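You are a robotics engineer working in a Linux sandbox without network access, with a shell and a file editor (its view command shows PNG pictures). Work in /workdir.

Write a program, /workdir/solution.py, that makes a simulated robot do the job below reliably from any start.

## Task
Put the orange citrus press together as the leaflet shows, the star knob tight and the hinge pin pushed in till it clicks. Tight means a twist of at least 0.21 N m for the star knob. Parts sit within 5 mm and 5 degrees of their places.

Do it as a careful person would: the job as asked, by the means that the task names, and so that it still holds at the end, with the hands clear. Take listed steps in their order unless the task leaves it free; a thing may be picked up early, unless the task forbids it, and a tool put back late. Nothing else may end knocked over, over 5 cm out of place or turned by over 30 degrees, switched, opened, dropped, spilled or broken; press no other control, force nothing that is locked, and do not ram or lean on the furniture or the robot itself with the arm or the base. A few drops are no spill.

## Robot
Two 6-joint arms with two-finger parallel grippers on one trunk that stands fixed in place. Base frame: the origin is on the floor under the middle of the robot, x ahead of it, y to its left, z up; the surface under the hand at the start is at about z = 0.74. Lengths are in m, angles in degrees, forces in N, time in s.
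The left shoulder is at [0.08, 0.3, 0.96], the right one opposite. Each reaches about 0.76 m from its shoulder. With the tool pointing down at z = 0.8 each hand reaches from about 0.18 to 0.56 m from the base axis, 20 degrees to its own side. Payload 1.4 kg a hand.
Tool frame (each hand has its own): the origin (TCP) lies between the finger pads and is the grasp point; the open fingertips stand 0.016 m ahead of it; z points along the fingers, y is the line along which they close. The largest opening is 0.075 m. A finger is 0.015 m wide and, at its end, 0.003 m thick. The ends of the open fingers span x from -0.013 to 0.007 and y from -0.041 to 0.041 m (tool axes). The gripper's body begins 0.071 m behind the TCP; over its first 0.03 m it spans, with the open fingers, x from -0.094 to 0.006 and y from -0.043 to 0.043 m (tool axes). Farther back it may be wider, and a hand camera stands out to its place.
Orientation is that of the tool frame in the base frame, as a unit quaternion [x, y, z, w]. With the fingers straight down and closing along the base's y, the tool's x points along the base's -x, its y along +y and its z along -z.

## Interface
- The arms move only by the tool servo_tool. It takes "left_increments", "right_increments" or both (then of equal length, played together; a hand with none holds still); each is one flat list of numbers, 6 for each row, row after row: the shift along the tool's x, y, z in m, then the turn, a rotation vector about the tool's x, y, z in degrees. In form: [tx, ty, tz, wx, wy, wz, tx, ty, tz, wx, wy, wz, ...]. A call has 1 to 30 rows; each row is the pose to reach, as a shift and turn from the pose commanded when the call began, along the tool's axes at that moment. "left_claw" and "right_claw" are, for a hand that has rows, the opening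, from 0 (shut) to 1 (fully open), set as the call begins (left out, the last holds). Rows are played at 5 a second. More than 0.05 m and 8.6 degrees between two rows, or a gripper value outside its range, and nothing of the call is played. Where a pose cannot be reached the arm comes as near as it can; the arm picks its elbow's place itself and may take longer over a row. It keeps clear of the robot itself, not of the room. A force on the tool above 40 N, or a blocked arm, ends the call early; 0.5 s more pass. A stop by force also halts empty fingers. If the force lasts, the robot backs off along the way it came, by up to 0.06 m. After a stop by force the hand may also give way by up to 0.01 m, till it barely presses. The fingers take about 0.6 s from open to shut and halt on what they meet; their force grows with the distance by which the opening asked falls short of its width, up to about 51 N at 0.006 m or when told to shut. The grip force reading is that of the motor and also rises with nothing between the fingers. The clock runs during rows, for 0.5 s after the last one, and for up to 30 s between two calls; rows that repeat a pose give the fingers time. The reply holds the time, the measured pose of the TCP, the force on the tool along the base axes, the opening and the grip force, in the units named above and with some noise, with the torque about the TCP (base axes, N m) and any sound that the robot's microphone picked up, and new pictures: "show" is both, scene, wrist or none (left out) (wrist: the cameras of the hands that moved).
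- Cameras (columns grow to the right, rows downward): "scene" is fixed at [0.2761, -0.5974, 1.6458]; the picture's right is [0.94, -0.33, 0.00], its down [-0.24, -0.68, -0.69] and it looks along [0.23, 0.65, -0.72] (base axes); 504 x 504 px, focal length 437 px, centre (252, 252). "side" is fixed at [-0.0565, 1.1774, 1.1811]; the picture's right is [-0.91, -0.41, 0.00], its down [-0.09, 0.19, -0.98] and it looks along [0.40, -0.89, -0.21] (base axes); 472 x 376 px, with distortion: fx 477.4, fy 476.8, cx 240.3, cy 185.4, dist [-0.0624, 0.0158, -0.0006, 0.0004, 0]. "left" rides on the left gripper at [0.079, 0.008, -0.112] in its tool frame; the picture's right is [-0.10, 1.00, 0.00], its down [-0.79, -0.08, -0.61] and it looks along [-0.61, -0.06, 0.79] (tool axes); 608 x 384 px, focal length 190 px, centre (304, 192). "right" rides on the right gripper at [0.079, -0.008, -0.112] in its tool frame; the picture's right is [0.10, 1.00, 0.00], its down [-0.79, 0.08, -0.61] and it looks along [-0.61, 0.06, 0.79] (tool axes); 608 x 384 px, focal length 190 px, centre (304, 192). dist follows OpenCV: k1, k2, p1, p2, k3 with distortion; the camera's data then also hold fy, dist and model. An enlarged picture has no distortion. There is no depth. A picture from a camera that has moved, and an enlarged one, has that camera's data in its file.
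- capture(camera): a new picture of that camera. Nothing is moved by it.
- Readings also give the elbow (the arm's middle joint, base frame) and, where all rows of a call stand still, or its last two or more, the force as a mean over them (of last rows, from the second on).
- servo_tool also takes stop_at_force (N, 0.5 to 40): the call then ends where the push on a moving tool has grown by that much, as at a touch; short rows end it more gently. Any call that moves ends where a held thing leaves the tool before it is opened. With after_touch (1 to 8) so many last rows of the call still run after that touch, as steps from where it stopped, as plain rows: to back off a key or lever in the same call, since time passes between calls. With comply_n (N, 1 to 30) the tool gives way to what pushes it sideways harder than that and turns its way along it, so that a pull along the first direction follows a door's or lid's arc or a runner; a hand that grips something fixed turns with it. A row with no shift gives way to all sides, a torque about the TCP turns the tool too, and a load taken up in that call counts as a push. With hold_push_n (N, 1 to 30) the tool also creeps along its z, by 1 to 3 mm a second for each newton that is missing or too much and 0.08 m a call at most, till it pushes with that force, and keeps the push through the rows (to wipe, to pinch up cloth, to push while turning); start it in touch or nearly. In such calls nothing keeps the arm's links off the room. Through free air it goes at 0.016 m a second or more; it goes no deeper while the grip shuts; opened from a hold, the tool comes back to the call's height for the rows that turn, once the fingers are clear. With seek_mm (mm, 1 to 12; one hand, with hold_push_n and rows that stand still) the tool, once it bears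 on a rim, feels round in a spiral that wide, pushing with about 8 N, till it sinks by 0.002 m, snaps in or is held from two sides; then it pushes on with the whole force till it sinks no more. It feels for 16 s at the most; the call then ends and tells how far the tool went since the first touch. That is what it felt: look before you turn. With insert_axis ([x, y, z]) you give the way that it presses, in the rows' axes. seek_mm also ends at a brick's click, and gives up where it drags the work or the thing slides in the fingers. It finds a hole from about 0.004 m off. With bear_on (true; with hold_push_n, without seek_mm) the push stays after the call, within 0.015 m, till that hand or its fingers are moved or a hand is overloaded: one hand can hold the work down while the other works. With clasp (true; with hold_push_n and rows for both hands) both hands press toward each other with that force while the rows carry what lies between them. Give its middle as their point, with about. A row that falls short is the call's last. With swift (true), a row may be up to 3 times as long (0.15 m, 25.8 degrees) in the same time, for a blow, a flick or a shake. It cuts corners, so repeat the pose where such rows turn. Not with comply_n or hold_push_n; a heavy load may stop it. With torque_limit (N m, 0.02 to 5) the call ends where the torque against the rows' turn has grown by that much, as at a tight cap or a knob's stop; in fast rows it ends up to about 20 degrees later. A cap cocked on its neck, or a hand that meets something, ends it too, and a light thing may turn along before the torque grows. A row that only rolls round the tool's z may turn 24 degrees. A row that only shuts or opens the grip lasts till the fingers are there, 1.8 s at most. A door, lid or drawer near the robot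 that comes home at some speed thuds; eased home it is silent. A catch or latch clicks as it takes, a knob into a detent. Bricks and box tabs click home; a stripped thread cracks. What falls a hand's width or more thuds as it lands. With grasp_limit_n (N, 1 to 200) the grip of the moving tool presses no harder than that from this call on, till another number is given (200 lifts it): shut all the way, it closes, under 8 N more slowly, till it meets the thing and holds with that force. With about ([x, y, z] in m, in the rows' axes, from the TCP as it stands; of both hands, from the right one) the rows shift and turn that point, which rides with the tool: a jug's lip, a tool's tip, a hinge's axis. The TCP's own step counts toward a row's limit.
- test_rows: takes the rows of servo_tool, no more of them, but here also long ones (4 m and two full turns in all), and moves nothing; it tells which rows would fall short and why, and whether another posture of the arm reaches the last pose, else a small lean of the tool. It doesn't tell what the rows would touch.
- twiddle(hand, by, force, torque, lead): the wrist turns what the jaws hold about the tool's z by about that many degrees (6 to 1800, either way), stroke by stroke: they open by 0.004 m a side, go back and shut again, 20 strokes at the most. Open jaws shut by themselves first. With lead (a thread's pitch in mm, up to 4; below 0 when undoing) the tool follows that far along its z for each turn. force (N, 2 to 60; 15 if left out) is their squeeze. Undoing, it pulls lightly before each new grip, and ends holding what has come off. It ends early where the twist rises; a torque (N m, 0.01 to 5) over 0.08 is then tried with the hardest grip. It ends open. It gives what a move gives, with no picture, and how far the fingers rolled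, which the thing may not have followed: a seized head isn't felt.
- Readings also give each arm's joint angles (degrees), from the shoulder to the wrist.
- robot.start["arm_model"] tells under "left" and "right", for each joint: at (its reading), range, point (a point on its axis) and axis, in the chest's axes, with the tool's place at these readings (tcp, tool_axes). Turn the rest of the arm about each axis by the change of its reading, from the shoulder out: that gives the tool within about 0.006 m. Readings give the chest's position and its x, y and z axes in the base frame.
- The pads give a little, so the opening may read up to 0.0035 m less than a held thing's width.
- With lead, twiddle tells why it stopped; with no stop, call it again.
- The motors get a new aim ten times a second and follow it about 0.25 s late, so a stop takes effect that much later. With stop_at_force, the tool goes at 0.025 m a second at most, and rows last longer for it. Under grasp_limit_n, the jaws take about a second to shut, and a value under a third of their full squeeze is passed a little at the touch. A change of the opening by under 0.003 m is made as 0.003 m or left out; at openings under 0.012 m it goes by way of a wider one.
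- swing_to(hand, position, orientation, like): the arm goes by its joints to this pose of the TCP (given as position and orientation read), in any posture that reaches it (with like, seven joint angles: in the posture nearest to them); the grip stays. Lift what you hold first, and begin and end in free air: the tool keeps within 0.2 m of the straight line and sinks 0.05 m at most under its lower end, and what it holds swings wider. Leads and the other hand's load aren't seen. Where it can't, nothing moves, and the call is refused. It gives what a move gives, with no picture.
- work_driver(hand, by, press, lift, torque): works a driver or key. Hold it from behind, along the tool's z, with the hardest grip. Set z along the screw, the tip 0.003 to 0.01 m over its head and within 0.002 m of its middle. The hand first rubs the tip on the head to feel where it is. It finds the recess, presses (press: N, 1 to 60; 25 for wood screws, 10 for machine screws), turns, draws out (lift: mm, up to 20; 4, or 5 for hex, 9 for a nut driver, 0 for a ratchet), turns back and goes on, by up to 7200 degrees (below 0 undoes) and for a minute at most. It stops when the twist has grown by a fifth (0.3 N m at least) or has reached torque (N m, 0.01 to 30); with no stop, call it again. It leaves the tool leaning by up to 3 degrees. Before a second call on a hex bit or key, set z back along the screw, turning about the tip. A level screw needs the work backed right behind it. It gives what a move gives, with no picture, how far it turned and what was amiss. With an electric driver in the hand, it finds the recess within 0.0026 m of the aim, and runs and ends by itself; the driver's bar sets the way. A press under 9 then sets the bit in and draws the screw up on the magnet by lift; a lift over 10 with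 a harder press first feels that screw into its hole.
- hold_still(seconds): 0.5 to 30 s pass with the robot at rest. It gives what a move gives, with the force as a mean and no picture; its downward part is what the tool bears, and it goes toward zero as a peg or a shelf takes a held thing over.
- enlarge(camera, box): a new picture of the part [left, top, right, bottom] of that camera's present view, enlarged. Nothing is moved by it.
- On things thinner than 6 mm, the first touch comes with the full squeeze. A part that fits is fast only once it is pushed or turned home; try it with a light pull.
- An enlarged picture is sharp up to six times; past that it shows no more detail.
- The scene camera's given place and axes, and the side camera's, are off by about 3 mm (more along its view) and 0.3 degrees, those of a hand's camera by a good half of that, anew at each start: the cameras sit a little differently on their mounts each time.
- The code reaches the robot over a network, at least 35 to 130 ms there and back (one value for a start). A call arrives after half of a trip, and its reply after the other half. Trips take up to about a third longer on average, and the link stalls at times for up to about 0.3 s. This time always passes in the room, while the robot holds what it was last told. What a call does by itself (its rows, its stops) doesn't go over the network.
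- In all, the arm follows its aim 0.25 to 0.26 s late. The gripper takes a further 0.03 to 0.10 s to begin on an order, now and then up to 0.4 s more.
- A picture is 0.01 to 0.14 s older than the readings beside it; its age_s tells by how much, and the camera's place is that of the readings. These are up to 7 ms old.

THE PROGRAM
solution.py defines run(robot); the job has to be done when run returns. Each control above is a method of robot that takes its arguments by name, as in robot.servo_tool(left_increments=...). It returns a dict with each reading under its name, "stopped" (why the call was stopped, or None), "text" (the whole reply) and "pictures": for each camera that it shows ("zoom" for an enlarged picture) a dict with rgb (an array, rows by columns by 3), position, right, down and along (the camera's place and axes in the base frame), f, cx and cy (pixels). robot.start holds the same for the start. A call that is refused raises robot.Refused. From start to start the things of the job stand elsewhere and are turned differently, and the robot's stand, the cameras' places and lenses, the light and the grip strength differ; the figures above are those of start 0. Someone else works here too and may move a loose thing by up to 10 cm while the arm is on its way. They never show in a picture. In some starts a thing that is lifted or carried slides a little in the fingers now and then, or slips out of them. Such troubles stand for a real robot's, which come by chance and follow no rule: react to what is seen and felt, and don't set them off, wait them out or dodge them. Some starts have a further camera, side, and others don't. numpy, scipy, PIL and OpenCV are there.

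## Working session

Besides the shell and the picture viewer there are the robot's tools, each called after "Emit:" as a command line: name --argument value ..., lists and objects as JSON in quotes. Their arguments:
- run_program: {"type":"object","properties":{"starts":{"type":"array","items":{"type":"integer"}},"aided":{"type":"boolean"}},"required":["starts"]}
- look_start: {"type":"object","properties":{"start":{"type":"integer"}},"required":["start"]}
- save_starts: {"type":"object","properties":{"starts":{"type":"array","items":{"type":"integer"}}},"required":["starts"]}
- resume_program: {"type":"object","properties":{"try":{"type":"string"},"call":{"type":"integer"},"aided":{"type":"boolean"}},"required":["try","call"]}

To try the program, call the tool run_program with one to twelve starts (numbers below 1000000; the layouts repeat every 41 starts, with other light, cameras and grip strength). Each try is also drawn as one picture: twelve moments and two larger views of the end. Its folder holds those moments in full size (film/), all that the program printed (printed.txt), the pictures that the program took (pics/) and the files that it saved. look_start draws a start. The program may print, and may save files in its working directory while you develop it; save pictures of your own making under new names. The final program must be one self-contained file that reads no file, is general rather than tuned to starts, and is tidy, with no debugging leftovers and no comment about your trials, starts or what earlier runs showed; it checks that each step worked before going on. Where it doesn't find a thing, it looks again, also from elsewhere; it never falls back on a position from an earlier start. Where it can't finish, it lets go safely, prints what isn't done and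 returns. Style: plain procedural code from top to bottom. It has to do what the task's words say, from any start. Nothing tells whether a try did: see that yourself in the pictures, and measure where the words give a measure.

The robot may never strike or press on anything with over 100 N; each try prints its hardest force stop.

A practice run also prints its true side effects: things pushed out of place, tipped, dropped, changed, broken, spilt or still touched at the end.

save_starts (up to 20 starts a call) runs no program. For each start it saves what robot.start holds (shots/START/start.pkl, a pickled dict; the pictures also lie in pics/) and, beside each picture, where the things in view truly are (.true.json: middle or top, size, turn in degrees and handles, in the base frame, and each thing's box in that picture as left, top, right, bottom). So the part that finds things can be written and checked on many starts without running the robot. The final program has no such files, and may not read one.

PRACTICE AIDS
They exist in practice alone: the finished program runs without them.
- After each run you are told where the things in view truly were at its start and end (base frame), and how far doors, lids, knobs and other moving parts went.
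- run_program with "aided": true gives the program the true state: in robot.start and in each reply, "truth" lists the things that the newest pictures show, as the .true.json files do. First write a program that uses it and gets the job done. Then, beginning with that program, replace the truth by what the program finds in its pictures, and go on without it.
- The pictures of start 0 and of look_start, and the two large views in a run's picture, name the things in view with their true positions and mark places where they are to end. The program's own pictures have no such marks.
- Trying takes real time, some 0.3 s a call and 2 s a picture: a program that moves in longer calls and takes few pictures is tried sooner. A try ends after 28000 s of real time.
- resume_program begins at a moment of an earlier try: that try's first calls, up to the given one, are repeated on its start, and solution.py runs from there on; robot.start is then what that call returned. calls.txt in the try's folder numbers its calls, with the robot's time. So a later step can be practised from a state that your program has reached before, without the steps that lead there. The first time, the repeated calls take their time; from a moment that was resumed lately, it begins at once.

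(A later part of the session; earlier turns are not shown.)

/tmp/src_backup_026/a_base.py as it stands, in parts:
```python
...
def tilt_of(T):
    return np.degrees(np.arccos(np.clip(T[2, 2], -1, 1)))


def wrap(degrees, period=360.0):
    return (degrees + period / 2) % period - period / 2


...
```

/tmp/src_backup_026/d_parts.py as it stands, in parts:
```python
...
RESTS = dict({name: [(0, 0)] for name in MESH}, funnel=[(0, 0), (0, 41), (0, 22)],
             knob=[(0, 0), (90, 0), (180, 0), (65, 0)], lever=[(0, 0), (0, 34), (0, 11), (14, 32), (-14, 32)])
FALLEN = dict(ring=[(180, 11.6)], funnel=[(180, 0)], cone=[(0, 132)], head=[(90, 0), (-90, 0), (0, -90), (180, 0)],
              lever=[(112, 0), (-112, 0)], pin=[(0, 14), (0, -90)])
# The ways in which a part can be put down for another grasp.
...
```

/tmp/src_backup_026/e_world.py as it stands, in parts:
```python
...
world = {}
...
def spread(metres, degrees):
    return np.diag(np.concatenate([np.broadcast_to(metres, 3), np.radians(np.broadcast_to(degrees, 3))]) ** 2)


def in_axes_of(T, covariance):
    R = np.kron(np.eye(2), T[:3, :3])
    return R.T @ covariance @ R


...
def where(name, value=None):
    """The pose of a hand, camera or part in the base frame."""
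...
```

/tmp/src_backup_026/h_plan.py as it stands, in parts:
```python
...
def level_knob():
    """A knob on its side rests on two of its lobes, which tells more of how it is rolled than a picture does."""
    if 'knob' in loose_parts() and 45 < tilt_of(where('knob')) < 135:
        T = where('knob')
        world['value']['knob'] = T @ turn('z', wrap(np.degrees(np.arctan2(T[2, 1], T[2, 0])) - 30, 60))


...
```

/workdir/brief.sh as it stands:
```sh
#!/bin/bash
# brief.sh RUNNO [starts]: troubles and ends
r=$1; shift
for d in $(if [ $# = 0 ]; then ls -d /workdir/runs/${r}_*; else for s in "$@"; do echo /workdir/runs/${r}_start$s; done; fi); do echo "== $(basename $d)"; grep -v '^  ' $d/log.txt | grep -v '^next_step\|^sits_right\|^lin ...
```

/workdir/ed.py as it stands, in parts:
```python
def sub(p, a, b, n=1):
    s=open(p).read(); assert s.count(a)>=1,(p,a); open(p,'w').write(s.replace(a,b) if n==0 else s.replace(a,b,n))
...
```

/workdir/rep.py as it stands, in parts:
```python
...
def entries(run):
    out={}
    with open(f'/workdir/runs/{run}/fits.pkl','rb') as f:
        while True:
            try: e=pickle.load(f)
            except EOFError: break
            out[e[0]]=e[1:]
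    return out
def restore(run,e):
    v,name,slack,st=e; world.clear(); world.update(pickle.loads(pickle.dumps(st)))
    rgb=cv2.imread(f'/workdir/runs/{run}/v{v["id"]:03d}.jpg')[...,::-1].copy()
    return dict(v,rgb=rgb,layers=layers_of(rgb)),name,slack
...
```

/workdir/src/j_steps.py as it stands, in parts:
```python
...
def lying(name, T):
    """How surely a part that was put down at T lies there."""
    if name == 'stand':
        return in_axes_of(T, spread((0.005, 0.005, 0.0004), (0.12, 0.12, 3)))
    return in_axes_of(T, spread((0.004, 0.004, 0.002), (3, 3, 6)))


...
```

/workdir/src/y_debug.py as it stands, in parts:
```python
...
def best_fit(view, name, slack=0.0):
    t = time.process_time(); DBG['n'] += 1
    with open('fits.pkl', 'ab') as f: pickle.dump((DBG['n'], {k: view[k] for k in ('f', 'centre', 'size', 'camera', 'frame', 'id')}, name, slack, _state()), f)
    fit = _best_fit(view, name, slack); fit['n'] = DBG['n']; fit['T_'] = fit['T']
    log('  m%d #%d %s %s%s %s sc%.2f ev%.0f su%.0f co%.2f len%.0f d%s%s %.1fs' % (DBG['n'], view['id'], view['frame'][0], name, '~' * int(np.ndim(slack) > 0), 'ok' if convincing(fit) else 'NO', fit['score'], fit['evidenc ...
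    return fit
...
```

View /tmp/m.png

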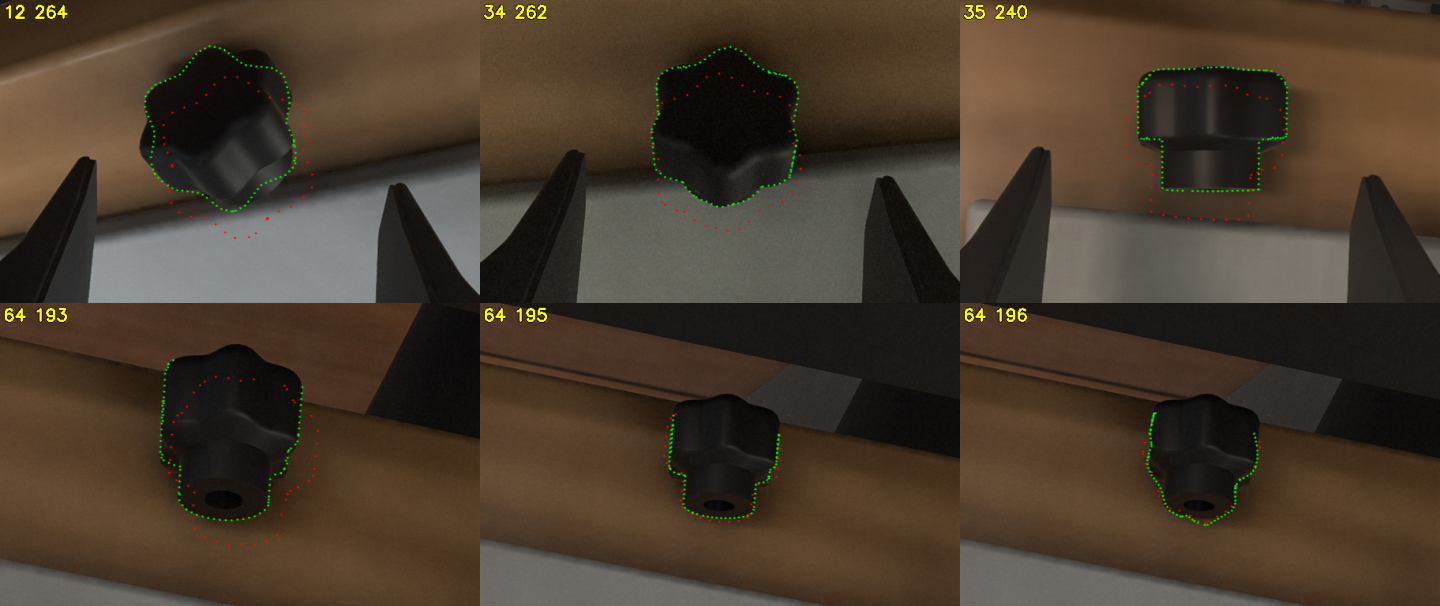

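```bash
cd /workdir && python3 - <<'P'
from ed import *
p='src/h_plan.py'
sub(p,'''"""A knob on its side rests on two of its lobes, which tells more of how it is rolled than a picture does."""''','''"""A knob on its side rests on one of its lobes or on two, which a picture from afar tells only roughly."""''')
sub(p,"wrap(np.degrees(np.arctan2(T[2, 1], T[2, 0])) - 30, 60))","wrap(np.degrees(np.arctan2(T[2, 1], T[2, 0])), 30))")
p='src/j_steps.py'
sub(p,"    return in_axes_of(T, spread((0.004, 0.004, 0.002), (3, 3, 6)))","    return in_axes_of(T, spread((0.004, 0.004, 0.002), (3, 3, 6))) + spread(0, (0, 0, 20 * (name == 'knob')))")
p='src/d_parts.py'
sub(p,"knob=[(0, 0), (90, 0), (180, 0), (65, 0)]","knob=[(0, 0), (0, 90), (180, 0), (0, 62)]")
sub(p,"lever=[(112, 0), (-112, 0)],","knob=[(90, 0), (65, 0)], lever=[(112, 0), (-112, 0)],")
P
cat > /tmp/roll2.py <<'P'
import sys; sys.path.insert(0,'/workdir')
from rep import *
ims=[]
for run in ['025_start12','025_start34','025_start35','026_start64']:
    E=entries(run); k=0
    for n,e in E.items():
        if e[1]!='knob' or e[0]['frame'][0]=='s' or np.ndim(e[2])>0: continue
        v,name,slack=restore(run,e)
        if world['on']['knob'] is not None or not 45<tilt_of(where('knob'))<135: continue
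        T=where('knob')
        f=best_fit(v,'knob',in_axes_of(T, spread((0.004, 0.004, 0.002), (3, 3, 6))) + spread(0, (0, 0, 20)))
        T=where(v['frame'])@f['T']
        print(run,n,'sc%.2f ev%.0f su%.0f len%.0f'%(f['score'],f['evidence'],f['surprise'],1000*f['length']),'roll %.0f'%wrap(np.degrees(np.arctan2(T[2,1],T[2,0])),60),(1000*f['offset'][:3]).round(1),np.degrees(f['offset'][3:]).round(1))
        k+=1
        if k==2: break
P
python3 /tmp/roll2.py; ls *.py | tr '\n' ' '; sed -n 1,58p src/g_search.py
```

```text
025_start12 264 sc0.32 ev1 su4 len102 roll -9 [-4.3 -4.4 -3. ] [  7.    2.8 -16. ]
025_start12 266 sc0.34 ev2 su3 len105 roll -27 [1.1 4.9 1.6] [-6.  15.1 -2.3]
025_start34 262 sc0.65 ev12 su1 len99 roll -0 [-3.6  0.4  3.9] [ 3.   0.1 -1. ]
025_start34 264 sc0.67 ev13 su0 len101 roll -0 [ 0.3  0.1 -0.3] [ 0.5 -0.1 -0. ]
025_start35 240 sc0.55 ev8 su2 len100 roll 0 [1.3 2.3 3.6] [ 3.1  5.  14.3]
025_start35 242 sc0.60 ev10 su1 len101 roll 16 [-3.4 -0.4  0.1] [ 1.4  0.7 -3.2]
026_start64 193 sc0.64 ev8 su2 len85 roll -1 [ 3.7 -1.8  3.8] [ -0.8   1.9 -28.5]
026_start64 195 sc0.63 ev7 su1 len71 roll -2 [-0.7  3.5 -0.8] [ -4.3   2.3 -28.3]
an1.py an2.py an3.py an4.py an5.py bias.py dev.py dev_models.py ed.py fake.py fitpar.py lay.py lay2.py mkres.py mont.py rect.py rep.py sheet.py solution.py t23.py tlb.py tmap.py tp.py tplan.py tplan2.py tsearch.py tsearch2.py tsearch3.py var.py 

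# ---------------------------------------------------------------- searching

PLAN_PIXEL = 0.0014
AREA = np.array([(0.15, -0.52), (0.76, 0.46)])
TEMPLATES = {}


def plan_view(views, area):
    """Pictures from one camera, joined and redrawn as if it looked straight down on the table."""
    eye = where(views[0]['frame'])
    size = np.ceil((area[1] - area[0])[::-1] / PLAN_PIXEL).astype(int)
    plan = dict(camera=pose(np.array([[0, -1, 0], [-1, 0, 0], [0, 0, -1.0]]), eye[:3, 3]), size=size,
                f=(eye[2, 3] - BOARD_TOP) / PLAN_PIXEL, centre=(area[1] - eye[:2, 3])[::-1] / PLAN_PIXEL)
    u, v = np.meshgrid(np.arange(size[0]), np.arange(size[1]))
    P = apply(inv(eye), np.stack([area[1, 0] - PLAN_PIXEL * v, area[1, 1] - PLAN_PIXEL * u, BOARD_TOP + 0 * u], -1))
    total, weight = np.zeros((*u.shape, 3), np.float32), np.zeros(u.shape, np.float32)
    for view in views:
        uv = project(view, P).astype(np.float32)
        inside = np.clip(np.minimum(uv, view['size'] - 1 - uv).min(-1), 0, 15) * (P[..., 2] > 0.02)
        blur = max(0.3, 0.3 * PLAN_PIXEL * view['f'] / np.median(P[..., 2].clip(0.1)))
        total += inside[..., None] * cv2.remap(cv2.GaussianBlur(view['rgb'], (0, 0), blur), uv, None, cv2.INTER_CUBIC)
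        weight += inside
    plan['seen'] = weight > 0
    rgb = total / np.maximum(weight, 1e-3)[..., None]
    rgb[~plan['seen']] = np.median(rgb[plan['seen']], 0) if plan['seen'].any() else 0
    plan.update(rgb=rgb, layers=layers_of(rgb, 0.6), area=area)
    plan['lens'], plan['maps'] = resampled(plan, 1, 150)
    return plan


def template_from(name, rest, azimuth, elevation):
    """The template of a part that lies in a given way, for a direction of view."""
    key = name, rest, round(azimuth / 15) % 24, round(elevation / 12)
    if key not in TEMPLATES:
        eye = turn('z', 15 * key[2]) @ turn('y', -90 - 12 * key[3]) @ shift(0, 0, -0.7)
        m = MESH.get(name + ' base', MESH[name])
        TEMPLATES[key] = template(dict(f=1000, centre=np.zeros(2)), m, inv(eye) @ rest_pose(name, rest), clip=False)
    return TEMPLATES[key]


def candidates(plan, name, rests, count):
    """The poses on the table at which a part's templates match a plan view best."""
    eye, to_camera = plan['camera'][:3, 3], inv(plan['camera'])
    tile = min(0.14 * (eye[2] - TABLE), 0.11)
    radius = np.ptp(MESH[name]['V'], axis=0)[:2].max() / 2
    colour = dict(knob=BLACK, pin=BLACK, funnel=STEEL, cone=STEEL, board=GREY).get(name, ORANGE)
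    hint = cv2.blur(plan['maps'][24 + colour, 150:-150, 150:-150] * plan['seen'], (6, 6)) > 170
    near_hint = cv2.distanceTransform(np.uint8(~hint), cv2.DIST_L2, 3) * PLAN_PIXEL
    found = []
    for rest in rests:
        lie = rest_pose(name, rest)
        height = min(apply(lie, MESH[name]['V'])[:, 2].max(), 0.07) / 2 * (name != 'stand')
        period = 360 / len(SYMMETRY[name]) if rest in ((0, 0), (180, 0)) and name != 'pin' else 360
        period = 180 if name == 'board' else period
        yaws = np.arange(0, period, 15 if name == 'funnel' else 4 if name == 'cone' and period < 360 else 0.36 / radius)
        yaws -= 90 * (name == 'board')
```

```bash
cd /workdir && ./brief.sh 025 12 34 35 23; cat tsearch3.py; ls shots | wc -l; ls shots | tr '\n' ' '
```

```text
== 025_start12
(l stand 0)18 (l ring 30)54 (r funnel 55)83 wiggle_in(r funnel 0.014 0.0045 0.0018)123 wiggle_in(r funnel 0.014 0.0045 0.0025)143 wiggle_in(r funnel 0.014 0.0045 0.003)160 wiggle_in(r funnel 0.014 0.0045 0.002)173 (l cone 40)182 (l head 10)210 v218 (l head 30)226 (r knob 40)255 !!star knob lost look_below(right)260 (l knob 70)262 v274 (l knob 0)284 wiggle_in(l knob 0.014 0.005 0.0015)305 screw_down(left)312 tight393 (r lever 47)405 v415 (l lever 20)424 wiggle_in(l lever 0.023 0.0135 0.0018)453 (l pin 0)462 v472 (l pin 10)481 push_through(l pin)500 click_pin()517 !!hinge pin lost look_below(left)536 (r pin 50)560 v575 (l pin 10)584 push_through(l pin)608 click_pin()616 END calls 635 sim 1007s fast ['knob', 'pin'] real 2087s cpu 153s fitted ['ring', 'funnel', 'cone', 'head', 'knob', 'lever', 'pin'] 

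== 025_start34
(l stand 10)18 (l stand 0)51 (l ring 4)86 (r funnel 45)116 wiggle_in(r funnel 0.014 0.0045 0.0018)160 wiggle_in(r funnel 0.014 0.0045 0.0025)176 wiggle_in(r funnel 0.014 0.0045 0.003)190 (l cone 35)199 (l head 10)229 v237 (l head 30)246 (r knob 60)277 v288 (l knob 0)298 wiggle_in(l knob 0.014 0.005 0.0015)318 screw_down(left)325 tight404 (r lever 47)415 v428 (l lever 20)436 wiggle_in(l lever 0.023 0.0135 0.0018)461 (l pin 0)470 v480 (l pin 10)489 push_through(l pin)505 wiggle_in(l pin 0.039 0.0295 0.0025)538 wiggle_in(l pin 0.039 0.0295 0.003)546 wiggle_in(l pin 0.039 0.0295 0.002)555 !!hinge pin does not go in find_in_hand(l pin)566 wiggle_in(l pin 0.039 0.0295 0.0025)589 push_through(l pin)592 click_pin()602 END calls 621 sim 981s fast ['knob', 'pin'] real 2192s cpu 122s fitted ['ring', 'funnel', 'cone', 'head', 'knob', 'lever', 'pin'] 

== 025_start35
(l stand 10)16 (l stand 0)54 (l ring 4)85 !!ring arm lost look_below(left)89 (l ring 30)92 (r funnel 55)125 wiggle_in(r funnel 0.014 0.0045 0.0018)167 wiggle_in(r funnel 0.014 0.0045 0.0025)178 (l cone 40)187 !!reamer cone is not in the fingers as it was look_below(left)213 (l head 20)213 (r knob 130)246 !!star knob lies otherwise than it seemed look_below(right)251 (r knob 120)251 v259 (r knob 60)267 !!star knob lost look_below(right)271 (r knob 50)273 v282 (l knob 0)290 wiggle_in(l knob 0.014 0.005 0.0015)308 screw_down(left)315 tight389 (l lever 20)400 wiggle_in(l lever 0.023 0.0135 0.0018)426 (r pin 0)435 v449 (l pin 10)457 push_through(l pin)479 click_pin()492 END calls 509 sim 865s fast ['knob', 'pin'] real 1757s cpu 179s fitted ['ring', 'funnel', 'cone', 'head', 'knob', 'lever', 'pin'] 

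== 025_start23
(l stand 10)29 (l ring 4)65 (r funnel 35)96 wiggle_in(r funnel 0.014 0.0045 0.0018)126 (l cone 40)135 (l head 10)164 TROUBLE no hand can take the star knob and bring it on look_below(left)197 TROUBLE no hand can take the star knob and bring it on look_below(left)199 TROUBLE no hand can take the star knob and bring it on look_below(left)201 TROUBLE no hand can take the star knob and bring it on look_below(left)203 END calls 204 sim 394s fast [] real 2141s cpu 1381s fitted ['ring', 'funnel', 'cone', 'head'] 

from tsearch2 import *
import dev
ims=[]
_bf=dev.best_fit
for s in map(int,sys.argv[1:]):
    V,tr=setup(s); plan=plan_view([V['area'],V['board']],AREA); out=[]
    def photo(camera,pts,m):
        best=None
        for k in ('area','board','stand','lever','ring','funnel','cone','head','pin','knob'):
            if k not in V: continue
            v=V[k]; uv=project(v,apply(inv(v['camera']),pts))
            if ((uv>0)&(uv<v['size'])).all(1).mean()>.97 and (best is None or v['f']>best['f']): best=v
        return best or V['area']
    dev.photograph=photo
    for n in ('board','stand','ring','lever','head','funnel','cone','pin','knob'):
        fits=[]
        def bf(view,name,slack=0.): f=_bf(view,name,slack); f['view']=view; f['c']=apply(where(view['frame'])@f['T'],cen(name)); fits.append(f); return f
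        dev.best_fit=bf
        t=time.time(); ok=find('scene',plan,n,RESTS[n],.3); tt=tr.get(TN[n])
        if not tt: continue
        e=1000*np.linalg.norm(apply(where(n),cen(n))-tt['centre']) if ok else -1
        W=lambda f:f.get('worth',0)
        good=[f for f in fits if np.linalg.norm(f['c']-tt['centre'])<.017]; bad=[f for f in fits if np.linalg.norm(f['c']-tt['centre'])>.05]
        g=max(good,key=W) if good else None
        out.append(f"{n}:{e:.0f}"+(' %.2f'%W(g) if g else ' NOGOOD')+(' b%.2f'%max(map(W,bad)) if bad and max(map(W,bad))>.2 else '')+f" {time.time()-t:.0f}s")
        if (e<0 or e>16 or not g or W(g)<.37 or n=='lever' and W(g)<.5) and fits:
            f=max(fits,key=W); ims.append(show(f['view'],MESH[n],f['T'],out=400))
    print(s,' | '.join(out),flush=True)
if ims: mont(ims[:12],4,w=400)
40
0 1 10 11 12 13 14 15 16 17 18 19 2 20 21 22 23 24 25 26 27 28 29 3 30 31 32 33 34 35 36 37 38 39 4 5 6 7 8 9 
```

```bash
cd /workdir && timeout 550 python3 tsearch3.py 12 23 34 35 31 2>&1 | tail; ./mk.sh y_debug.py && timeout 200 python3 fake.py 5 | tail -3; tail -2 /tmp/fk/log.txt
```

```text
12 board:6 0.56 1s | stand:3 0.61 1s | ring:5 0.66 1s | lever:4 0.47 3s | head:4 0.70 1s | funnel:5 0.47 2s | cone:5 0.70 0s | pin:5 0.59 0s | knob:6 0.70 3s
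23 board:5 0.41 2s | stand:4 0.48 1s | ring:5 0.76 b0.38 1s | lever:6 0.65 3s | head:5 0.70 0s | funnel:5 0.45 1s | cone:4 0.47 0s | pin:6 0.50 0s | knob:6 0.52 2s
34 board:5 0.52 1s | stand:5 0.57 1s | ring:5 0.78 1s | lever:2 0.59 2s | head:3 0.72 0s | funnel:3 0.45 1s | cone:5 0.62 0s | pin:4 0.47 0s | knob:3 0.66 2s
35 board:3 0.58 1s | stand:4 0.62 0s | ring:4 0.70 1s | lever:4 0.50 2s | head:5 0.69 0s | funnel:2 0.48 0s | cone:4 0.54 0s | pin:3 0.56 0s | knob:2 0.59 3s
31 board:8 0.49 1s | stand:8 0.59 0s | ring:7 0.66 1s | lever:8 0.63 3s | head:8 0.71 0s | funnel:7 0.52 1s | cone:7 0.70 0s | pin:9 0.57 0s | knob:8 0.71 4s
2500 ../solution.py
   EXTRA heard snap
  #303 s l n22  off [-0.  0. -0.] 0.0 F[0 0 0] w40.0 
END calls 303 sim 375s fast ['knob', 'lever', 'pin'] real 28s cpu 29s fitted ['ring', 'funnel', 'cone', 'head', 'knob', 'lever', 'pin']
  #303 s l n22  off [-0.  0. -0.] 0.0 F[0 0 0] w40.0 
END calls 303 sim 375s fast ['knob', 'lever', 'pin'] real 28s cpu 29s fitted ['ring', 'funnel', 'cone', 'head', 'knob', 'lever', 'pin']
```

Emit:
run_program --starts '[62,65,66,67,68,69,70,71,73,74,77,79]' --aided true

```text
start 62: the program ran to its end; ended at 734 s after 502 calls; force stops 0; side effects: none; picture: runs/029_start62/film.png
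truly, at the start (base frame, m): citrus press stand middle [0.423, 0.186, 0.85], turned 3.0 degrees; ring arm middle [0.379, -0.034, 0.767], turned -88.0 degrees; juice funnel middle [0.576, -0.216, 0.769], turned 129.0 degrees; reamer cone middle [0.322, -0.219, 0.769], turned 19.0 degrees; fork head middle [0.281, 0.024, 0.767], turned -88.0 degrees; press lever middle [0.517, -0.035, 0.786], turned -112.0 degrees; star knob middle [0.26, -0.131, 0.76], turned -173.0 degrees; hinge pin middle [0.28, -0.064, 0.759], turned -88.0 degrees; parts board middle [0.396, -0.105, 0.744], turned -88.0 degrees; dried pineapple packet middle [0.3, 0.305, 0.753], turned -82.0 degrees; candied ginger tin middle [0.41, 0.308, 0.753], turned -105.0 degrees; filler cap middle [0.28, 0.39, 0.749], turned -90.0 degrees; berry bar middle [0.515, 0.3, 0.75], turned -96.0 degrees; vent cap middle [0.42, -0.375, 0.75], turned -90.0 degrees; chard marker middle [0.365, 0.425, 0.775], turned -90.0 degrees; kale marker middle [0.415, 0.425, 0.775], turned -90.0 degrees
truly, at the end (base frame, m): citrus press stand middle [0.34, 0.184, 0.85], turned 4.0 degrees; ring arm middle [0.341, 0.184, 0.87], turned 4.0 degrees; juice funnel middle [0.367, 0.185, 0.857], turned -168.0 degrees; reamer cone middle [0.367, 0.184, 0.887], turned -12.0 degrees; fork head middle [0.295, 0.182, 0.93], turned 3.0 degrees; press lever middle [0.402, 0.187, 0.906], turned 3.0 degrees; star knob middle [0.283, 0.181, 0.959], turned -84.0 degrees; hinge pin middle [0.313, 0.175, 0.933], turned 3.0 degrees; level float middle [0.275, 0.465, 0.781], turned -90.0 degrees; filler cap middle [0.28, 0.39, 0.749], turned -90.0 degrees; drying tray middle [0.322, -0.54, 0.756], turned -90.0 degrees

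start 65: the program ran to its end; ended at 1140 s after 870 calls; force stops 0; side effects: none; picture: runs/029_start65/film.png
truly, at the start (base frame, m): citrus press stand middle [0.322, 0.164, 0.85], turned 103.0 degrees; ring arm middle [0.338, -0.077, 0.767], turned 91.0 degrees; juice funnel middle [0.513, -0.278, 0.774], turned -151.0 degrees; reamer cone middle [0.334, -0.287, 0.769], turned 7.0 degrees; fork head middle [0.248, -0.023, 0.767], turned -88.0 degrees; press lever middle [0.511, -0.023, 0.786], turned -91.0 degrees; star knob middle [0.222, -0.243, 0.76], turned -166.0 degrees; hinge pin middle [0.246, -0.111, 0.759], turned -88.0 degrees; parts board middle [0.363, -0.152, 0.744], turned -88.0 degrees; dried pineapple packet middle [0.25, 0.305, 0.753], turned -82.0 degrees; candied ginger tin middle [0.36, 0.308, 0.753], turned -105.0 degrees; vent cap middle [0.37, -0.375, 0.75], turned -90.0 degrees; berry bar middle [0.465, 0.3, 0.75], turned -96.0 degrees; filler cap middle [0.23, 0.39, 0.749], turned -90.0 degrees; chard marker middle [0.315, 0.425, 0.775], turned -90.0 degrees; lamp post middle [0.481, 0.398, 0.835], turned -90.0 degrees
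truly, at the end (base frame, m): citrus press stand middle [0.348, 0.143, 0.85], turned 0.0 degrees; ring arm middle [0.349, 0.143, 0.87], turned 0.0 degrees; juice funnel middle [0.374, 0.144, 0.857], turned -105.0 degrees; reamer cone middle [0.374, 0.145, 0.887], turned 15.0 degrees; fork head middle [0.303, 0.143, 0.93], turned 0.0 degrees; press lever middle [0.41, 0.141, 0.906], turned -1.0 degrees; star knob middle [0.29, 0.143, 0.959], turned -88.0 degrees; hinge pin middle [0.321, 0.136, 0.933], turned 0.0 degrees; level float middle [0.225, 0.465, 0.781], turned -90.0 degrees; filler cap middle [0.23, 0.39, 0.749], turned -90.0 degrees; drying tray middle [0.272, -0.54, 0.756], turned -90.0 degrees; dried pineapple packet middle [0.25, 0.305, 0.753], turned -82.0 degrees; chard marker middle [0.315, 0.425, 0.775], turned -90.0 degrees; garden deck middle [0.245, 0.7, 0.751], turned -90.0 degrees

start 66: the program ran to its end; ended at 796 s after 564 calls; force stops 0; side effects: none; picture: runs/029_start66/film.png
truly, at the start (base frame, m): citrus press stand middle [0.529, 0.165, 0.85], turned -90.0 degrees; ring arm middle [0.443, -0.076, 0.767], turned -89.0 degrees; juice funnel middle [0.574, -0.286, 0.774], turned 116.0 degrees; reamer cone middle [0.379, -0.315, 0.769], turned 175.0 degrees; fork head middle [0.347, -0.016, 0.767], turned -89.0 degrees; press lever middle [0.597, -0.099, 0.786], turned 103.0 degrees; star knob middle [0.343, -0.17, 0.76], turned 135.0 degrees; hinge pin middle [0.343, -0.104, 0.759], turned -89.0 degrees; dried pineapple packet middle [0.35, 0.305, 0.753], turned -82.0 degrees; parts board middle [0.459, -0.147, 0.744], turned -89.0 degrees; candied ginger tin middle [0.46, 0.308, 0.753],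 turned -105.0 degrees; filler cap middle [0.33, 0.39, 0.749], turned -90.0 degrees; chard marker middle [0.415, 0.425, 0.775], turned -90.0 degrees; berry bar middle [0.565, 0.3, 0.75], turned -96.0 degrees; vent cap middle [0.47, -0.375, 0.75], turned -90.0 degrees; kale marker middle [0.465, 0.425, 0.775], turned -90.0 degrees
truly, at the end (base frame, m): citrus press stand middle [0.364, 0.16, 0.85], turned -1.0 degrees; ring arm middle [0.365, 0.16, 0.87], turned -1.0 degrees; juice funnel middle [0.391, 0.16, 0.857], turned 152.0 degrees; reamer cone middle [0.392, 0.16, 0.887], turned -168.0 degrees; fork head middle [0.319, 0.16, 0.93], turned -1.0 degrees; press lever middle [0.426, 0.159, 0.906], turned -1.0 degrees; star knob middle [0.306, 0.16, 0.959], turned 155.0 degrees; hinge pin middle [0.336, 0.152, 0.933], turned -1.0 degrees

start 67: the program ran to its end; ended at 667 s after 457 calls; force stops 0; side effects: none; picture: runs/029_start67/film.png
truly, at the start (base frame, m): citrus press stand middle [0.486, 0.272, 0.85], turned 13.0 degrees; ring arm middle [0.481, 0.018, 0.767], turned -88.0 degrees; juice funnel middle [0.593, -0.169, 0.774], turned -88.0 degrees; reamer cone middle [0.394, -0.198, 0.769], turned -61.0 degrees; fork head middle [0.383, 0.076, 0.767], turned -88.0 degrees; press lever middle [0.633, 0.02, 0.786], turned -118.0 degrees; star knob middle [0.39, -0.065, 0.76], turned 169.0 degrees; hinge pin middle [0.382, -0.012, 0.759], turned -88.0 degrees; drying tray middle [0.422, -0.44, 0.756], turned -90.0 degrees; dried pineapple packet middle [0.4, 0.405, 0.753], turned -82.0 degrees; candied ginger tin middle [0.51, 0.408, 0.753], turned -105.0 degrees; filler cap middle [0.38, 0.49, 0.749], turned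 -90.0 degrees; vent cap middle [0.52, -0.275, 0.75], turned -90.0 degrees; dryer lid middle [0.418, -0.71, 0.758], turned -90.0 degrees; chard marker middle [0.465, 0.525, 0.775], turned -90.0 degrees; parts board middle [0.498, -0.053, 0.744], turned -88.0 degrees
truly, at the end (base frame, m): citrus press stand middle [0.405, 0.269, 0.85], turned 0.0 degrees; ring arm middle [0.406, 0.269, 0.87], turned 0.0 degrees; juice funnel middle [0.432, 0.268, 0.857], turned -2.0 degrees; reamer cone middle [0.434, 0.268, 0.887], turned 16.0 degrees; fork head middle [0.36, 0.269, 0.93], turned -1.0 degrees; press lever middle [0.467, 0.268, 0.906], turned 0.0 degrees; star knob middle [0.347, 0.269, 0.959], turned -124.0 degrees; hinge pin middle [0.377, 0.262, 0.933], turned -1.0 degrees

start 68: the program ran to its end; ended at 329 s after 317 calls; force stops 0; side effects: none; picture: runs/029_start68/film.png
truly, at the start (base frame, m): citrus press stand middle [0.488, 0.205, 0.85], turned 172.0 degrees; ring arm middle [0.486, -0.024, 0.767], turned -95.0 degrees; juice funnel middle [0.607, -0.239, 0.774], turned 111.0 degrees; reamer cone middle [0.458, -0.183, 0.769], turned -95.0 degrees; fork head middle [0.396, 0.045, 0.767], turned -95.0 degrees; press lever middle [0.599, -0.049, 0.786], turned -95.0 degrees; star knob middle [0.383, -0.154, 0.76], turned -83.0 degrees; hinge pin middle [0.384, -0.042, 0.759], turned -95.0 degrees; dried pineapple packet middle [0.35, 0.355, 0.753], turned -82.0 degrees; parts board middle [0.495, -0.096, 0.744], turned -95.0 degrees; candied ginger tin middle [0.46, 0.358, 0.753], turned -105.0 degrees; vent cap middle [0.47, -0.325, 0.75], turned -90.0 degrees; filler cap middle [0.33, 0.44, 0.749],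 turned -90.0 degrees; chard marker middle [0.415, 0.475, 0.775], turned -90.0 degrees; berry bar middle [0.565, 0.35, 0.75], turned -96.0 degrees; kale marker middle [0.465, 0.475, 0.775], turned -90.0 degrees
truly, at the end (base frame, m): citrus press stand middle [0.423, 0.208, 0.85], turned 2.0 degrees; ring arm middle [0.423, 0.208, 0.871], turned 3.0 degrees; juice funnel middle [0.644, -0.102, 0.776], turned 121.0 degrees; reamer cone middle [0.458, -0.183, 0.769], turned -95.0 degrees; fork head middle [0.396, 0.045, 0.767], turned -95.0 degrees; press lever middle [0.598, -0.049, 0.786], turned -99.0 degrees; star knob middle [0.383, -0.154, 0.76], turned -83.0 degrees; hinge pin middle [0.384, -0.042, 0.759], turned -95.0 degrees; level float middle [0.325, 0.515, 0.781], turned -90.0 degrees; filler cap middle [0.33, 0.44, 0.749], turned -90.0 degrees
Not done: funnel, reamer cone, fork head, star knob, lever, hinge pin. no hand can take the funnel and bring it on

start 69: the program ran to its end; ended at 122 s after 110 calls; force stops 0; side effects: none; picture: runs/029_start69/film.png
truly, at the start (base frame, m): citrus press stand middle [0.531, 0.226, 0.85], turned -15.0 degrees; ring arm middle [0.48, -0.017, 0.767], turned -88.0 degrees; juice funnel middle [0.674, -0.213, 0.769], turned -119.0 degrees; reamer cone middle [0.412, -0.249, 0.769], turned -179.0 degrees; fork head middle [0.383, 0.042, 0.767], turned -88.0 degrees; press lever middle [0.649, -0.013, 0.785], turned 117.0 degrees; star knob middle [0.49, -0.254, 0.76], turned -42.0 degrees; hinge pin middle [0.381, -0.046, 0.759], turned -88.0 degrees; drying tray middle [0.422, -0.49, 0.756], turned -90.0 degrees; dried pineapple packet middle [0.4, 0.355, 0.753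], turned -82.0 degrees; parts board middle [0.497, -0.087, 0.744], turned -88.0 degrees; vent cap middle [0.52, -0.325, 0.75], turned -90.0 degrees; candied ginger tin middle [0.51, 0.358, 0.753], turned -105.0 degrees; filler cap middle [0.38, 0.44, 0.749], turned -90.0 degrees; dryer lid middle [0.418, -0.76, 0.758], turned -90.0 degrees; chard marker middle [0.465, 0.475, 0.775], turned -90.0 degrees
truly, at the end (base frame, m): citrus press stand middle [0.403, 0.224, 0.85], turned 2.0 degrees; ring arm middle [0.404, 0.224, 0.87], turned 2.0 degrees; juice funnel middle [0.674, -0.213, 0.769], turned -119.0 degrees; reamer cone middle [0.412, -0.249, 0.769], turned -179.0 degrees; fork head middle [0.383, 0.042, 0.767], turned -88.0 degrees; press lever middle [0.649, -0.013, 0.785], turned 117.0 degrees; star knob middle [0.49, -0.254, 0.76], turned -42.0 degrees; hinge pin middle [0.38, -0.046, 0.759], turned -88.0 degrees
Not done: funnel, reamer cone, fork head, star knob, lever, hinge pin. no hand can take the funnel and bring it on

start 70: the program ran to its end; ended at 671 s after 477 calls; force stops 0; side effects: none; picture: runs/029_start70/film.png
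truly, at the start (base frame, m): citrus press stand middle [0.414, 0.209, 0.85], turned -107.0 degrees; ring arm middle [0.445, -0.019, 0.767], turned -90.0 degrees; juice funnel middle [0.55, -0.21, 0.774], turned -90.0 degrees; reamer cone middle [0.43, -0.18, 0.769], turned -90.0 degrees; fork head middle [0.35, 0.043, 0.767], turned -90.0 degrees; press lever middle [0.587, -0.003, 0.786], turned 105.0 degrees; star knob middle [0.333, -0.099, 0.76], turned -156.0 degrees; hinge pin middle [0.345, -0.045, 0.759], turned -90.0 degrees; dried pineapple packet middle [0.35, 0.355, 0.753], turned -82.0 degrees; drying tray middle [0.372, -0.49, 0.756], turned -90.0 degrees; candied ginger tin middle [0.46, 0.358, 0.753], turned -105.0 degrees; filler cap middle [0.33, 0.44, 0.749], turned -90.0 degrees; chard marker middle [0.415, 0.475, 0.775], turned -90.0 degrees; vent cap middle [0.47, -0.325, 0.75], turned -90.0 degrees; berry bar middle [0.565, 0.35, 0.75], turned -96.0 degrees; kale marker middle [0.465, 0.475, 0.775], turned -90.0 degrees
truly, at the end (base frame, m): citrus press stand middle [0.372, 0.207, 0.85], turned -1.0 degrees; ring arm middle [0.372, 0.207, 0.87], turned -1.0 degrees; juice funnel middle [0.399, 0.207, 0.857], turned -40.0 degrees; reamer cone middle [0.4, 0.209, 0.887], turned 29.0 degrees; fork head middle [0.326, 0.207, 0.93], turned -1.0 degrees; press lever middle [0.433, 0.206, 0.906], turned -1.0 degrees; star knob middle [0.314, 0.208, 0.959], turned 44.0 degrees; hinge pin middle [0.344, 0.2, 0.933], turned -1.0 degrees; level float middle [0.325, 0.515, 0.781], turned -90.0 degrees

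start 71: the program ran to its end; ended at 824 s after 558 calls; force stops 0; side effects: none; picture: runs/029_start71/film.png
truly, at the start (base frame, m): citrus press stand middle [0.435, 0.21, 0.85], turned -95.0 degrees; ring arm middle [0.476, -0.024, 0.767], turned -90.0 degrees; juice funnel middle [0.615, -0.226, 0.774], turned -162.0 degrees; reamer cone middle [0.474, -0.188, 0.769], turned -84.0 degrees; fork head middle [0.381, 0.038, 0.767], turned -90.0 degrees; press lever middle [0.618, -0.012, 0.786], turned -73.0 degrees; star knob middle [0.38, -0.214, 0.76], turned -163.0 degrees; hinge pin middle [0.375, -0.05, 0.759], turned -90.0 degrees; drying tray middle [0.372, -0.49, 0.756], turned -90.0 degrees; dried pineapple packet middle [0.35, 0.355, 0.753], turned -82.0 degrees; vent cap middle [0.47, -0.325, 0.75], turned -90.0 degrees; candied ginger tin middle [0.46, 0.358, 0.753], turned -105.0 degrees; filler cap middle [0.33, 0.44, 0.749], turned -90.0 degrees; drying tray middle [0.567, -0.49, 0.756], turned -90.0 degrees; dryer lid middle [0.368, -0.76, 0.758], turned -90.0 degrees; parts board middle [0.49, -0.096, 0.744], turned -90.0 degrees
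truly, at the end (base frame, m): citrus press stand middle [0.407, 0.199, 0.85], turned -1.0 degrees; ring arm middle [0.408, 0.199, 0.87], turned -1.0 degrees; juice funnel middle [0.434, 0.2, 0.857], turned -118.0 degrees; reamer cone middle [0.434, 0.201, 0.887], turned -17.0 degrees; fork head middle [0.361, 0.2, 0.93], turned -1.0 degrees; press lever middle [0.469, 0.198, 0.906], turned -1.0 degrees; star knob middle [0.349, 0.2, 0.959], turned 100.0 degrees; hinge pin middle [0.379, 0.192, 0.933], turned -1.0 degrees; level float middle [0.325, 0.515, 0.781], turned -90.0 degrees; filler cap middle [0.33, 0.44, 0.749], turned -90.0 degrees

start 73: the program ran to its end; ended at 839 s after 612 calls; force stops 0; side effects: none; picture: runs/029_start73/film.png
truly, at the start (base frame, m): citrus press stand middle [0.444, 0.3, 0.85], turned 177.0 degrees; ring arm middle [0.482, 0.049, 0.767], turned -94.0 degrees; juice funnel middle [0.653, -0.161, 0.769], turned -105.0 degrees; reamer cone middle [0.462, -0.088, 0.769], turned 74.0 degrees; fork head middle [0.392, 0.117, 0.767], turned -94.0 degrees; press lever middle [0.655, 0.058, 0.785], turned -109.0 degrees; star knob middle [0.361, -0.153, 0.76], turned -130.0 degrees; hinge pin middle [0.381, 0.03, 0.759], turned -94.0 degrees; drying tray middle [0.422, -0.44, 0.756], turned -90.0 degrees; vent cap middle [0.52, -0.275, 0.75], turned -90.0 degrees; dried pineapple packet middle [0.4, 0.405, 0.753], turned -82.0 degrees; parts board middle [0.492, -0.023, 0.744], turned -94.0 degrees; dryer lid middle [0.418, -0.71, 0.758], turned -90.0 degrees; drying tray middle [0.617, -0.44, 0.756], turned -90.0 degrees; candied ginger tin middle [0.51, 0.408, 0.753], turned -105.0 degrees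; filler cap middle [0.38, 0.49, 0.749], turned -90.0 degrees
truly, at the end (base frame, m): citrus press stand middle [0.407, 0.285, 0.85], turned 0.0 degrees; ring arm middle [0.408, 0.285, 0.87], turned 0.0 degrees; juice funnel middle [0.433, 0.284, 0.857], turned -37.0 degrees; reamer cone middle [0.435, 0.283, 0.887], turned 105.0 degrees; fork head middle [0.362, 0.285, 0.93], turned 0.0 degrees; press lever middle [0.469, 0.285, 0.906], turned 0.0 degrees; star knob middle [0.349, 0.285, 0.959], turned 123.0 degrees; hinge pin middle [0.379, 0.277, 0.933], turned 0.0 degrees

start 74: the program ran to its end; ended at 791 s after 561 calls; force stops 0; side effects: none; picture: runs/029_start74/film.png
truly, at the start (base frame, m): citrus press stand middle [0.518, 0.154, 0.85], turned -4.0 degrees; ring arm middle [0.502, -0.039, 0.767], turned -88.0 degrees; juice funnel middle [0.643, -0.32, 0.769], turned -107.0 degrees; reamer cone middle [0.492, -0.201, 0.769], turned -88.0 degrees; fork head middle [0.405, 0.019, 0.767], turned -88.0 degrees; press lever middle [0.618, -0.051, 0.786], turned -88.0 degrees; star knob middle [0.387, -0.229, 0.76], turned 150.0 degrees; hinge pin middle [0.403, -0.069, 0.759], turned -88.0 degrees; parts board middle [0.519, -0.11, 0.744], turned -88.0 degrees; dried pineapple packet middle [0.4, 0.305, 0.753], turned -82.0 degrees; vent cap middle [0.52, -0.375, 0.75], turned -90.0 degrees; filler cap middle [0.38, 0.39, 0.749], turned -90.0 degrees; candied ginger tin middle [0.51, 0.308, 0.753], turned -105.0 degrees
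truly, at the end (base frame, m): citrus press stand middle [0.397, 0.153, 0.85], turned 2.0 degrees; ring arm middle [0.397, 0.153, 0.87], turned 2.0 degrees; juice funnel middle [0.424, 0.155, 0.857], turned -12.0 degrees; reamer cone middle [0.425, 0.156, 0.887], turned -13.0 degrees; fork head middle [0.351, 0.151, 0.93], turned 2.0 degrees; press lever middle [0.458, 0.154, 0.906], turned 2.0 degrees; star knob middle [0.339, 0.15, 0.959], turned 36.0 degrees; hinge pin middle [0.369, 0.144, 0.933], turned 2.0 degrees

start 77: the program ran to its end; ended at 117 s after 109 calls; force stops 0; side effects: none; picture: runs/029_start77/film.png
truly, at the start (base frame, m): citrus press stand middle [0.522, 0.213, 0.85], turned 44.0 degrees; ring arm middle [0.517, -0.025, 0.767], turned -93.0 degrees; juice funnel middle [0.684, -0.285, 0.769], turned 50.0 degrees; reamer cone middle [0.409, -0.238, 0.769], turned 31.0 degrees; fork head middle [0.426, 0.042, 0.767], turned -93.0 degrees; press lever middle [0.631, -0.047, 0.786], turned -93.0 degrees; star knob middle [0.515, -0.15, 0.76], turned -83.0 degrees; hinge pin middle [0.416, -0.045, 0.759], turned -93.0 degrees; parts board middle [0.528, -0.097, 0.744], turned -93.0 degrees; dried pineapple packet middle [0.4, 0.355, 0.753], turned -82.0 degrees; vent cap middle [0.52, -0.325, 0.75], turned -90.0 degrees; candied ginger tin middle [0.51, 0.358, 0.753], turned -105.0 degrees; filler cap middle [0.38, 0.44, 0.749], turned -90.0 degrees; chard marker middle [0.465, 0.475, 0.775], turned -90.0 degrees
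truly, at the end (base frame, m): citrus press stand middle [0.397, 0.217, 0.85], turned -1.0 degrees; ring arm middle [0.398, 0.217, 0.87], turned -1.0 degrees; juice funnel middle [0.684, -0.285, 0.769], turned 50.0 degrees; reamer cone middle [0.409, -0.238, 0.769], turned 31.0 degrees; fork head middle [0.426, 0.042, 0.767], turned -93.0 degrees; press lever middle [0.631, -0.047, 0.786], turned -93.0 degrees; star knob middle [0.515, -0.15, 0.76], turned -83.0 degrees; hinge pin middle [0.416, -0.045, 0.759], turned -93.0 degrees
Not done: funnel, reamer cone, fork head, star knob, lever, hinge pin. no hand can take the funnel and bring it on

start 79: the program ran to its end; ended at 608 s after 473 calls; force stops 0; side effects: none; picture: runs/029_start79/film.png
truly, at the start (base frame, m): citrus press stand middle [0.365, 0.263, 0.85], turned -162.0 degrees; ring arm middle [0.422, 0.049, 0.767], turned -88.0 degrees; juice funnel middle [0.567, -0.141, 0.774], turned -21.0 degrees; reamer cone middle [0.376, -0.166, 0.769], turned -107.0 degrees; fork head middle [0.325, 0.107, 0.767], turned -88.0 degrees; press lever middle [0.538, 0.037, 0.786], turned -88.0 degrees; star knob middle [0.399, -0.071, 0.76], turned -154.0 degrees; hinge pin middle [0.323, 0.019, 0.759], turned -88.0 degrees; parts board middle [0.44, -0.022, 0.744], turned -88.0 degrees; dried pineapple packet middle [0.3, 0.405, 0.753], turned -82.0 degrees; candied ginger tin middle [0.41, 0.408, 0.753], turned -105.0 degrees; berry bar middle [0.515, 0.4, 0.75], turned -96.0 degrees; filler cap middle [0.28, 0.49, 0.749], turned -90.0 degrees; vent cap middle [0.42, -0.275, 0.75], turned -90.0 degrees; lamp post middle [0.531, 0.498, 0.835], turned -90.0 degrees; chard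 marker middle [0.365, 0.525, 0.775], turned -90.0 degrees
truly, at the end (base frame, m): citrus press stand middle [0.364, 0.273, 0.85], turned 3.0 degrees; ring arm middle [0.364, 0.273, 0.87], turned 3.0 degrees; juice funnel middle [0.391, 0.275, 0.857], turned 18.0 degrees; reamer cone middle [0.392, 0.276, 0.887], turned 16.0 degrees; fork head middle [0.318, 0.27, 0.93], turned 3.0 degrees; press lever middle [0.425, 0.276, 0.906], turned 3.0 degrees; star knob middle [0.306, 0.27, 0.959], turned -134.0 degrees; hinge pin middle [0.336, 0.264, 0.933], turned 3.0 degrees; filler cap middle [0.28, 0.49, 0.749], turned -90.0 degrees; level float middle [0.275, 0.565, 0.781], turned -90.0 degrees; dried pineapple packet middle [0.3, 0.405, 0.753], turned -82.0 degrees
```

```bash
cd /workdir; ./brief.sh 029; cat tp.py tplan2.py
```

```text
== 029_start62
(l stand 10)19 (l ring 4)51 (r funnel 65)82 ~ (l cone 35)145 (l head 0)177 (l knob 0)208 ~k ~k screw_down(left)250 tight326 (r lever 30)337 v350 (l lever 20)359 ~ (r pin 0)410 v421 (l pin 0)430 push_through(l pin)456 click_pin()472 straighten_lever()490 END calls 502 sim 734s fast ['knob', 'lever', 'pin'] real 1491s cpu 89s fitted ['ring', 'funnel', 'cone', 'head', 'knob', 'lever', 'pin'] 

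== 029_start65
(l stand 10)26 !!stand lost look_below(left)31 (l stand 20)40 (l stand 0)75 (r ring 0)102 v116 (l ring 30)124 ~ ~ ~ ~ !!ring arm does not go in find_in_hand(l ring)383 put_aside(l ring)384 v384 (l ring 4)393 (r funnel 35)422 ~ (r cone 35)466 ~ (l head 10)522 (r knob 0)559 v571 (l knob 0)579 ~k screw_down(left)608 tight686 (l lever 50)698 v710 (l lever 20)719 ~ ~ ~ (r pin 0)790 v799 (l pin 0)807 push_through(l pin)834 click_pin()848 straighten_lever()867 END calls 870 sim 1140s fast ['knob', 'lever', 'pin'] real 2387s cpu 151s fitted ['ring', 'funnel', 'cone', 'head', 'knob', 'lever', 'pin'] 

== 029_start66
(l stand 30)22 (l stand 20)49 (l ring 30)83 (r funnel 40)120 ~ ~ ~ (r cone 35)215 (l head 0)245 (r knob 0)281 v293 (l knob 0)301 ~k screw_down(left)331 tight406 (r lever 30)416 v430 (l lever 20)439 ~ ~ (l pin 10)502 push_through(l pin)527 click_pin()535 straighten_lever()552 END calls 564 sim 796s fast ['knob', 'lever', 'pin'] real 1627s cpu 91s fitted ['ring', 'funnel', 'cone', 'head', 'knob', 'lever', 'pin'] 

== 029_start67
(l stand 10)20 (l ring 30)50 (r funnel 60)84 ~ (l cone 35)141 (l cone 20)174 !!reamer cone lost look_below(left)188 (l head 10)189 (l knob 0)218 ~k screw_down(left)243 tight322 (l lever 60)333 v346 (l lever 20)355 ~ (l pin 0)389 v398 (l pin 10)407 push_through(l pin)425 click_pin()435 straighten_lever()454 END calls 457 sim 667s fast ['knob', 'lever', 'pin'] real 1578s cpu 81s fitted ['ring', 'funnel', 'cone', 'head', 'knob', 'lever', 'pin'] 

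== 029_start68
(l stand 30)23 (l stand 0)66 (l ring 30)102 !!ring arm lost look_below(left)140 (r funnel 50)141 !!right arm was stopped on its way look_below(right)160 TROUBLE no hand can take the funnel and bring it on TROUBLE no hand can take the funnel and bring it on TROUBLE no hand can take the funnel and bring it on TROUBLE no hand can take the funnel and bring it on TROUBLE no hand can take the funnel and bring it on END calls 317 sim 329s fast [] real 775s cpu 67s fitted ['ring'] 

== 029_start69
(l stand 20)19 (l ring 30)52 !!ring arm lost look_below(left)56 (l ring 30)59 TROUBLE no hand can take the funnel and bring it on look_below(left)92 TROUBLE no hand can take the funnel and bring it on TROUBLE no hand can take the funnel and bring it on TROUBLE no hand can take the funnel and bring it on TROUBLE no hand can take the funnel and bring it on END calls 110 sim 117s fast [] real 303s cpu 32s fitted ['ring'] 

== 029_start70
(l stand 0)23 (l ring 30)60 (r funnel 50)93 ~ (l cone 40)133 (l head 0)165 (l knob 0)196 ~k screw_down(left)222 tight302 (r lever 45)312 v325 (l lever 20)334 ~ ~ (l pin 0)402 v412 (l pin 10)421 push_through(l pin)440 click_pin()455 straighten_lever()474 END calls 477 sim 671s fast ['knob', 'lever', 'pin'] real 1386s cpu 83s fitted ['ring', 'funnel', 'cone', 'head', 'knob', 'lever', 'pin'] 

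== 029_start71
(l stand 0)24 (l ring 30)57 !!ring arm is not in the fingers as it was look_below(left)96 (l ring 30)96 (l ring 20)113 (l ring 20)134 (l ring 30)152 (r funnel 50)182 ~ (r cone 45)232 (l head 0)259 (r knob 0)290 v300 (l knob 0)308 ~k screw_down(left)334 tight411 (r lever 47)422 v434 (l lever 20)443 ~ (l pin 0)491 v501 (l pin 10)510 push_through(l pin)527 click_pin()537 straighten_lever()555 END calls 558 sim 824s fast ['knob', 'lever', 'pin'] real 1956s cpu 110s fitted ['ring', 'funnel', 'cone', 'head', 'knob', 'lever', 'pin'] 

== 029_start73
(l stand 20)21 (l stand 0)56 (l ring 30)91 (r funnel 65)124 !!funnel lost look_below(right)141 (r funnel 65)144 ~ (l cone 35)211 (l head 10)241 v251 (l head 30)260 (r knob 0)296 v309 (l knob 0)317 ~k screw_down(left)351 tight434 (l lever 61)445 v455 (l lever 20)464 ~ ~ ~ (l pin 0)543 v553 (l pin 10)562 push_through(l pin)582 click_pin()591 straighten_lever()609 END calls 612 sim 839s fast ['knob', 'lever', 'pin'] real 1690s cpu 119s fitted ['ring', 'funnel', 'cone', 'head', 'knob', 'lever', 'pin'] 

== 029_start74
(l stand 20)21 (l ring 30)52 (r funnel 50)91 ~ ~ (r cone 45)171 (r head 30)204 v214 (l head 20)223 (r knob 0)258 v270 (l knob 0)278 ~k screw_down(left)315 tight392 (r lever 47)404 v419 (l lever 20)427 ~ ~ (r pin 20)487 v497 (l pin 10)505 push_through(l pin)530 click_pin()540 straighten_lever()558 END calls 561 sim 791s fast ['knob', 'lever', 'pin'] real 1660s cpu 104s fitted ['ring', 'funnel', 'cone', 'head', 'knob', 'lever', 'pin'] 

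== 029_start77
(l stand 20)21 (l ring 30)55 TROUBLE no hand can take the funnel and bring it on look_below(left)90 TROUBLE no hand can take the funnel and bring it on TROUBLE no hand can take the funnel and bring it on TROUBLE no hand can take the funnel and bring it on TROUBLE no hand can take the funnel and bring it on END calls 109 sim 112s fast [] real 272s cpu 27s fitted ['ring'] 

== 029_start79
(l stand 10)29 (l stand 0)61 (l ring 4)97 (r funnel 55)126 ~ (l cone 30)176 (l head 10)205 (l knob 0)237 ~k screw_down(left)264 tight347 (l lever 20)359 ~ (l pin 0)399 v411 (l pin 10)420 push_through(l pin)443 click_pin()452 straighten_lever()470 END calls 473 sim 608s fast ['knob', 'lever', 'pin'] real 1545s cpu 68s fitted ['ring', 'funnel', 'cone', 'head', 'knob', 'lever', 'pin'] 

from dev import *
import dev
load('e_world','f_look','g_search','h_plan','i_move'); from dev import *
def state(run,call):
    f=open(f'runs/{run}/steps.pkl','rb')
    while True:
        c,s=pickle.load(f)
        if c>=call: world.clear(); world.update(s); return c
def lean(g): return int(round(np.degrees(np.arccos(-g['T'][2,2]))))
from tplan import *
for s in map(int,sys.argv[2:]):
    if not setup(s): print(s,'skip'); continue
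    out=[]; t=time.time(); want=sys.argv[1].split(',')
    try:
      for k in range(8):
        if stand_is_handy(): break
        g,path=choose_stand_carry(); world['value']['stand']=path[-1]
      for n in PARTS[1:]:
        for k in range(9):
            if n not in want or do(n,out): break
        believe(n,PLACE[n],spread(.001,1),'stand')
    except Trouble as e: out.append('!!! '+str(e))
    print(s,len(out),' '.join(out),'%.0fs'%(time.time()-t),flush=True)
```

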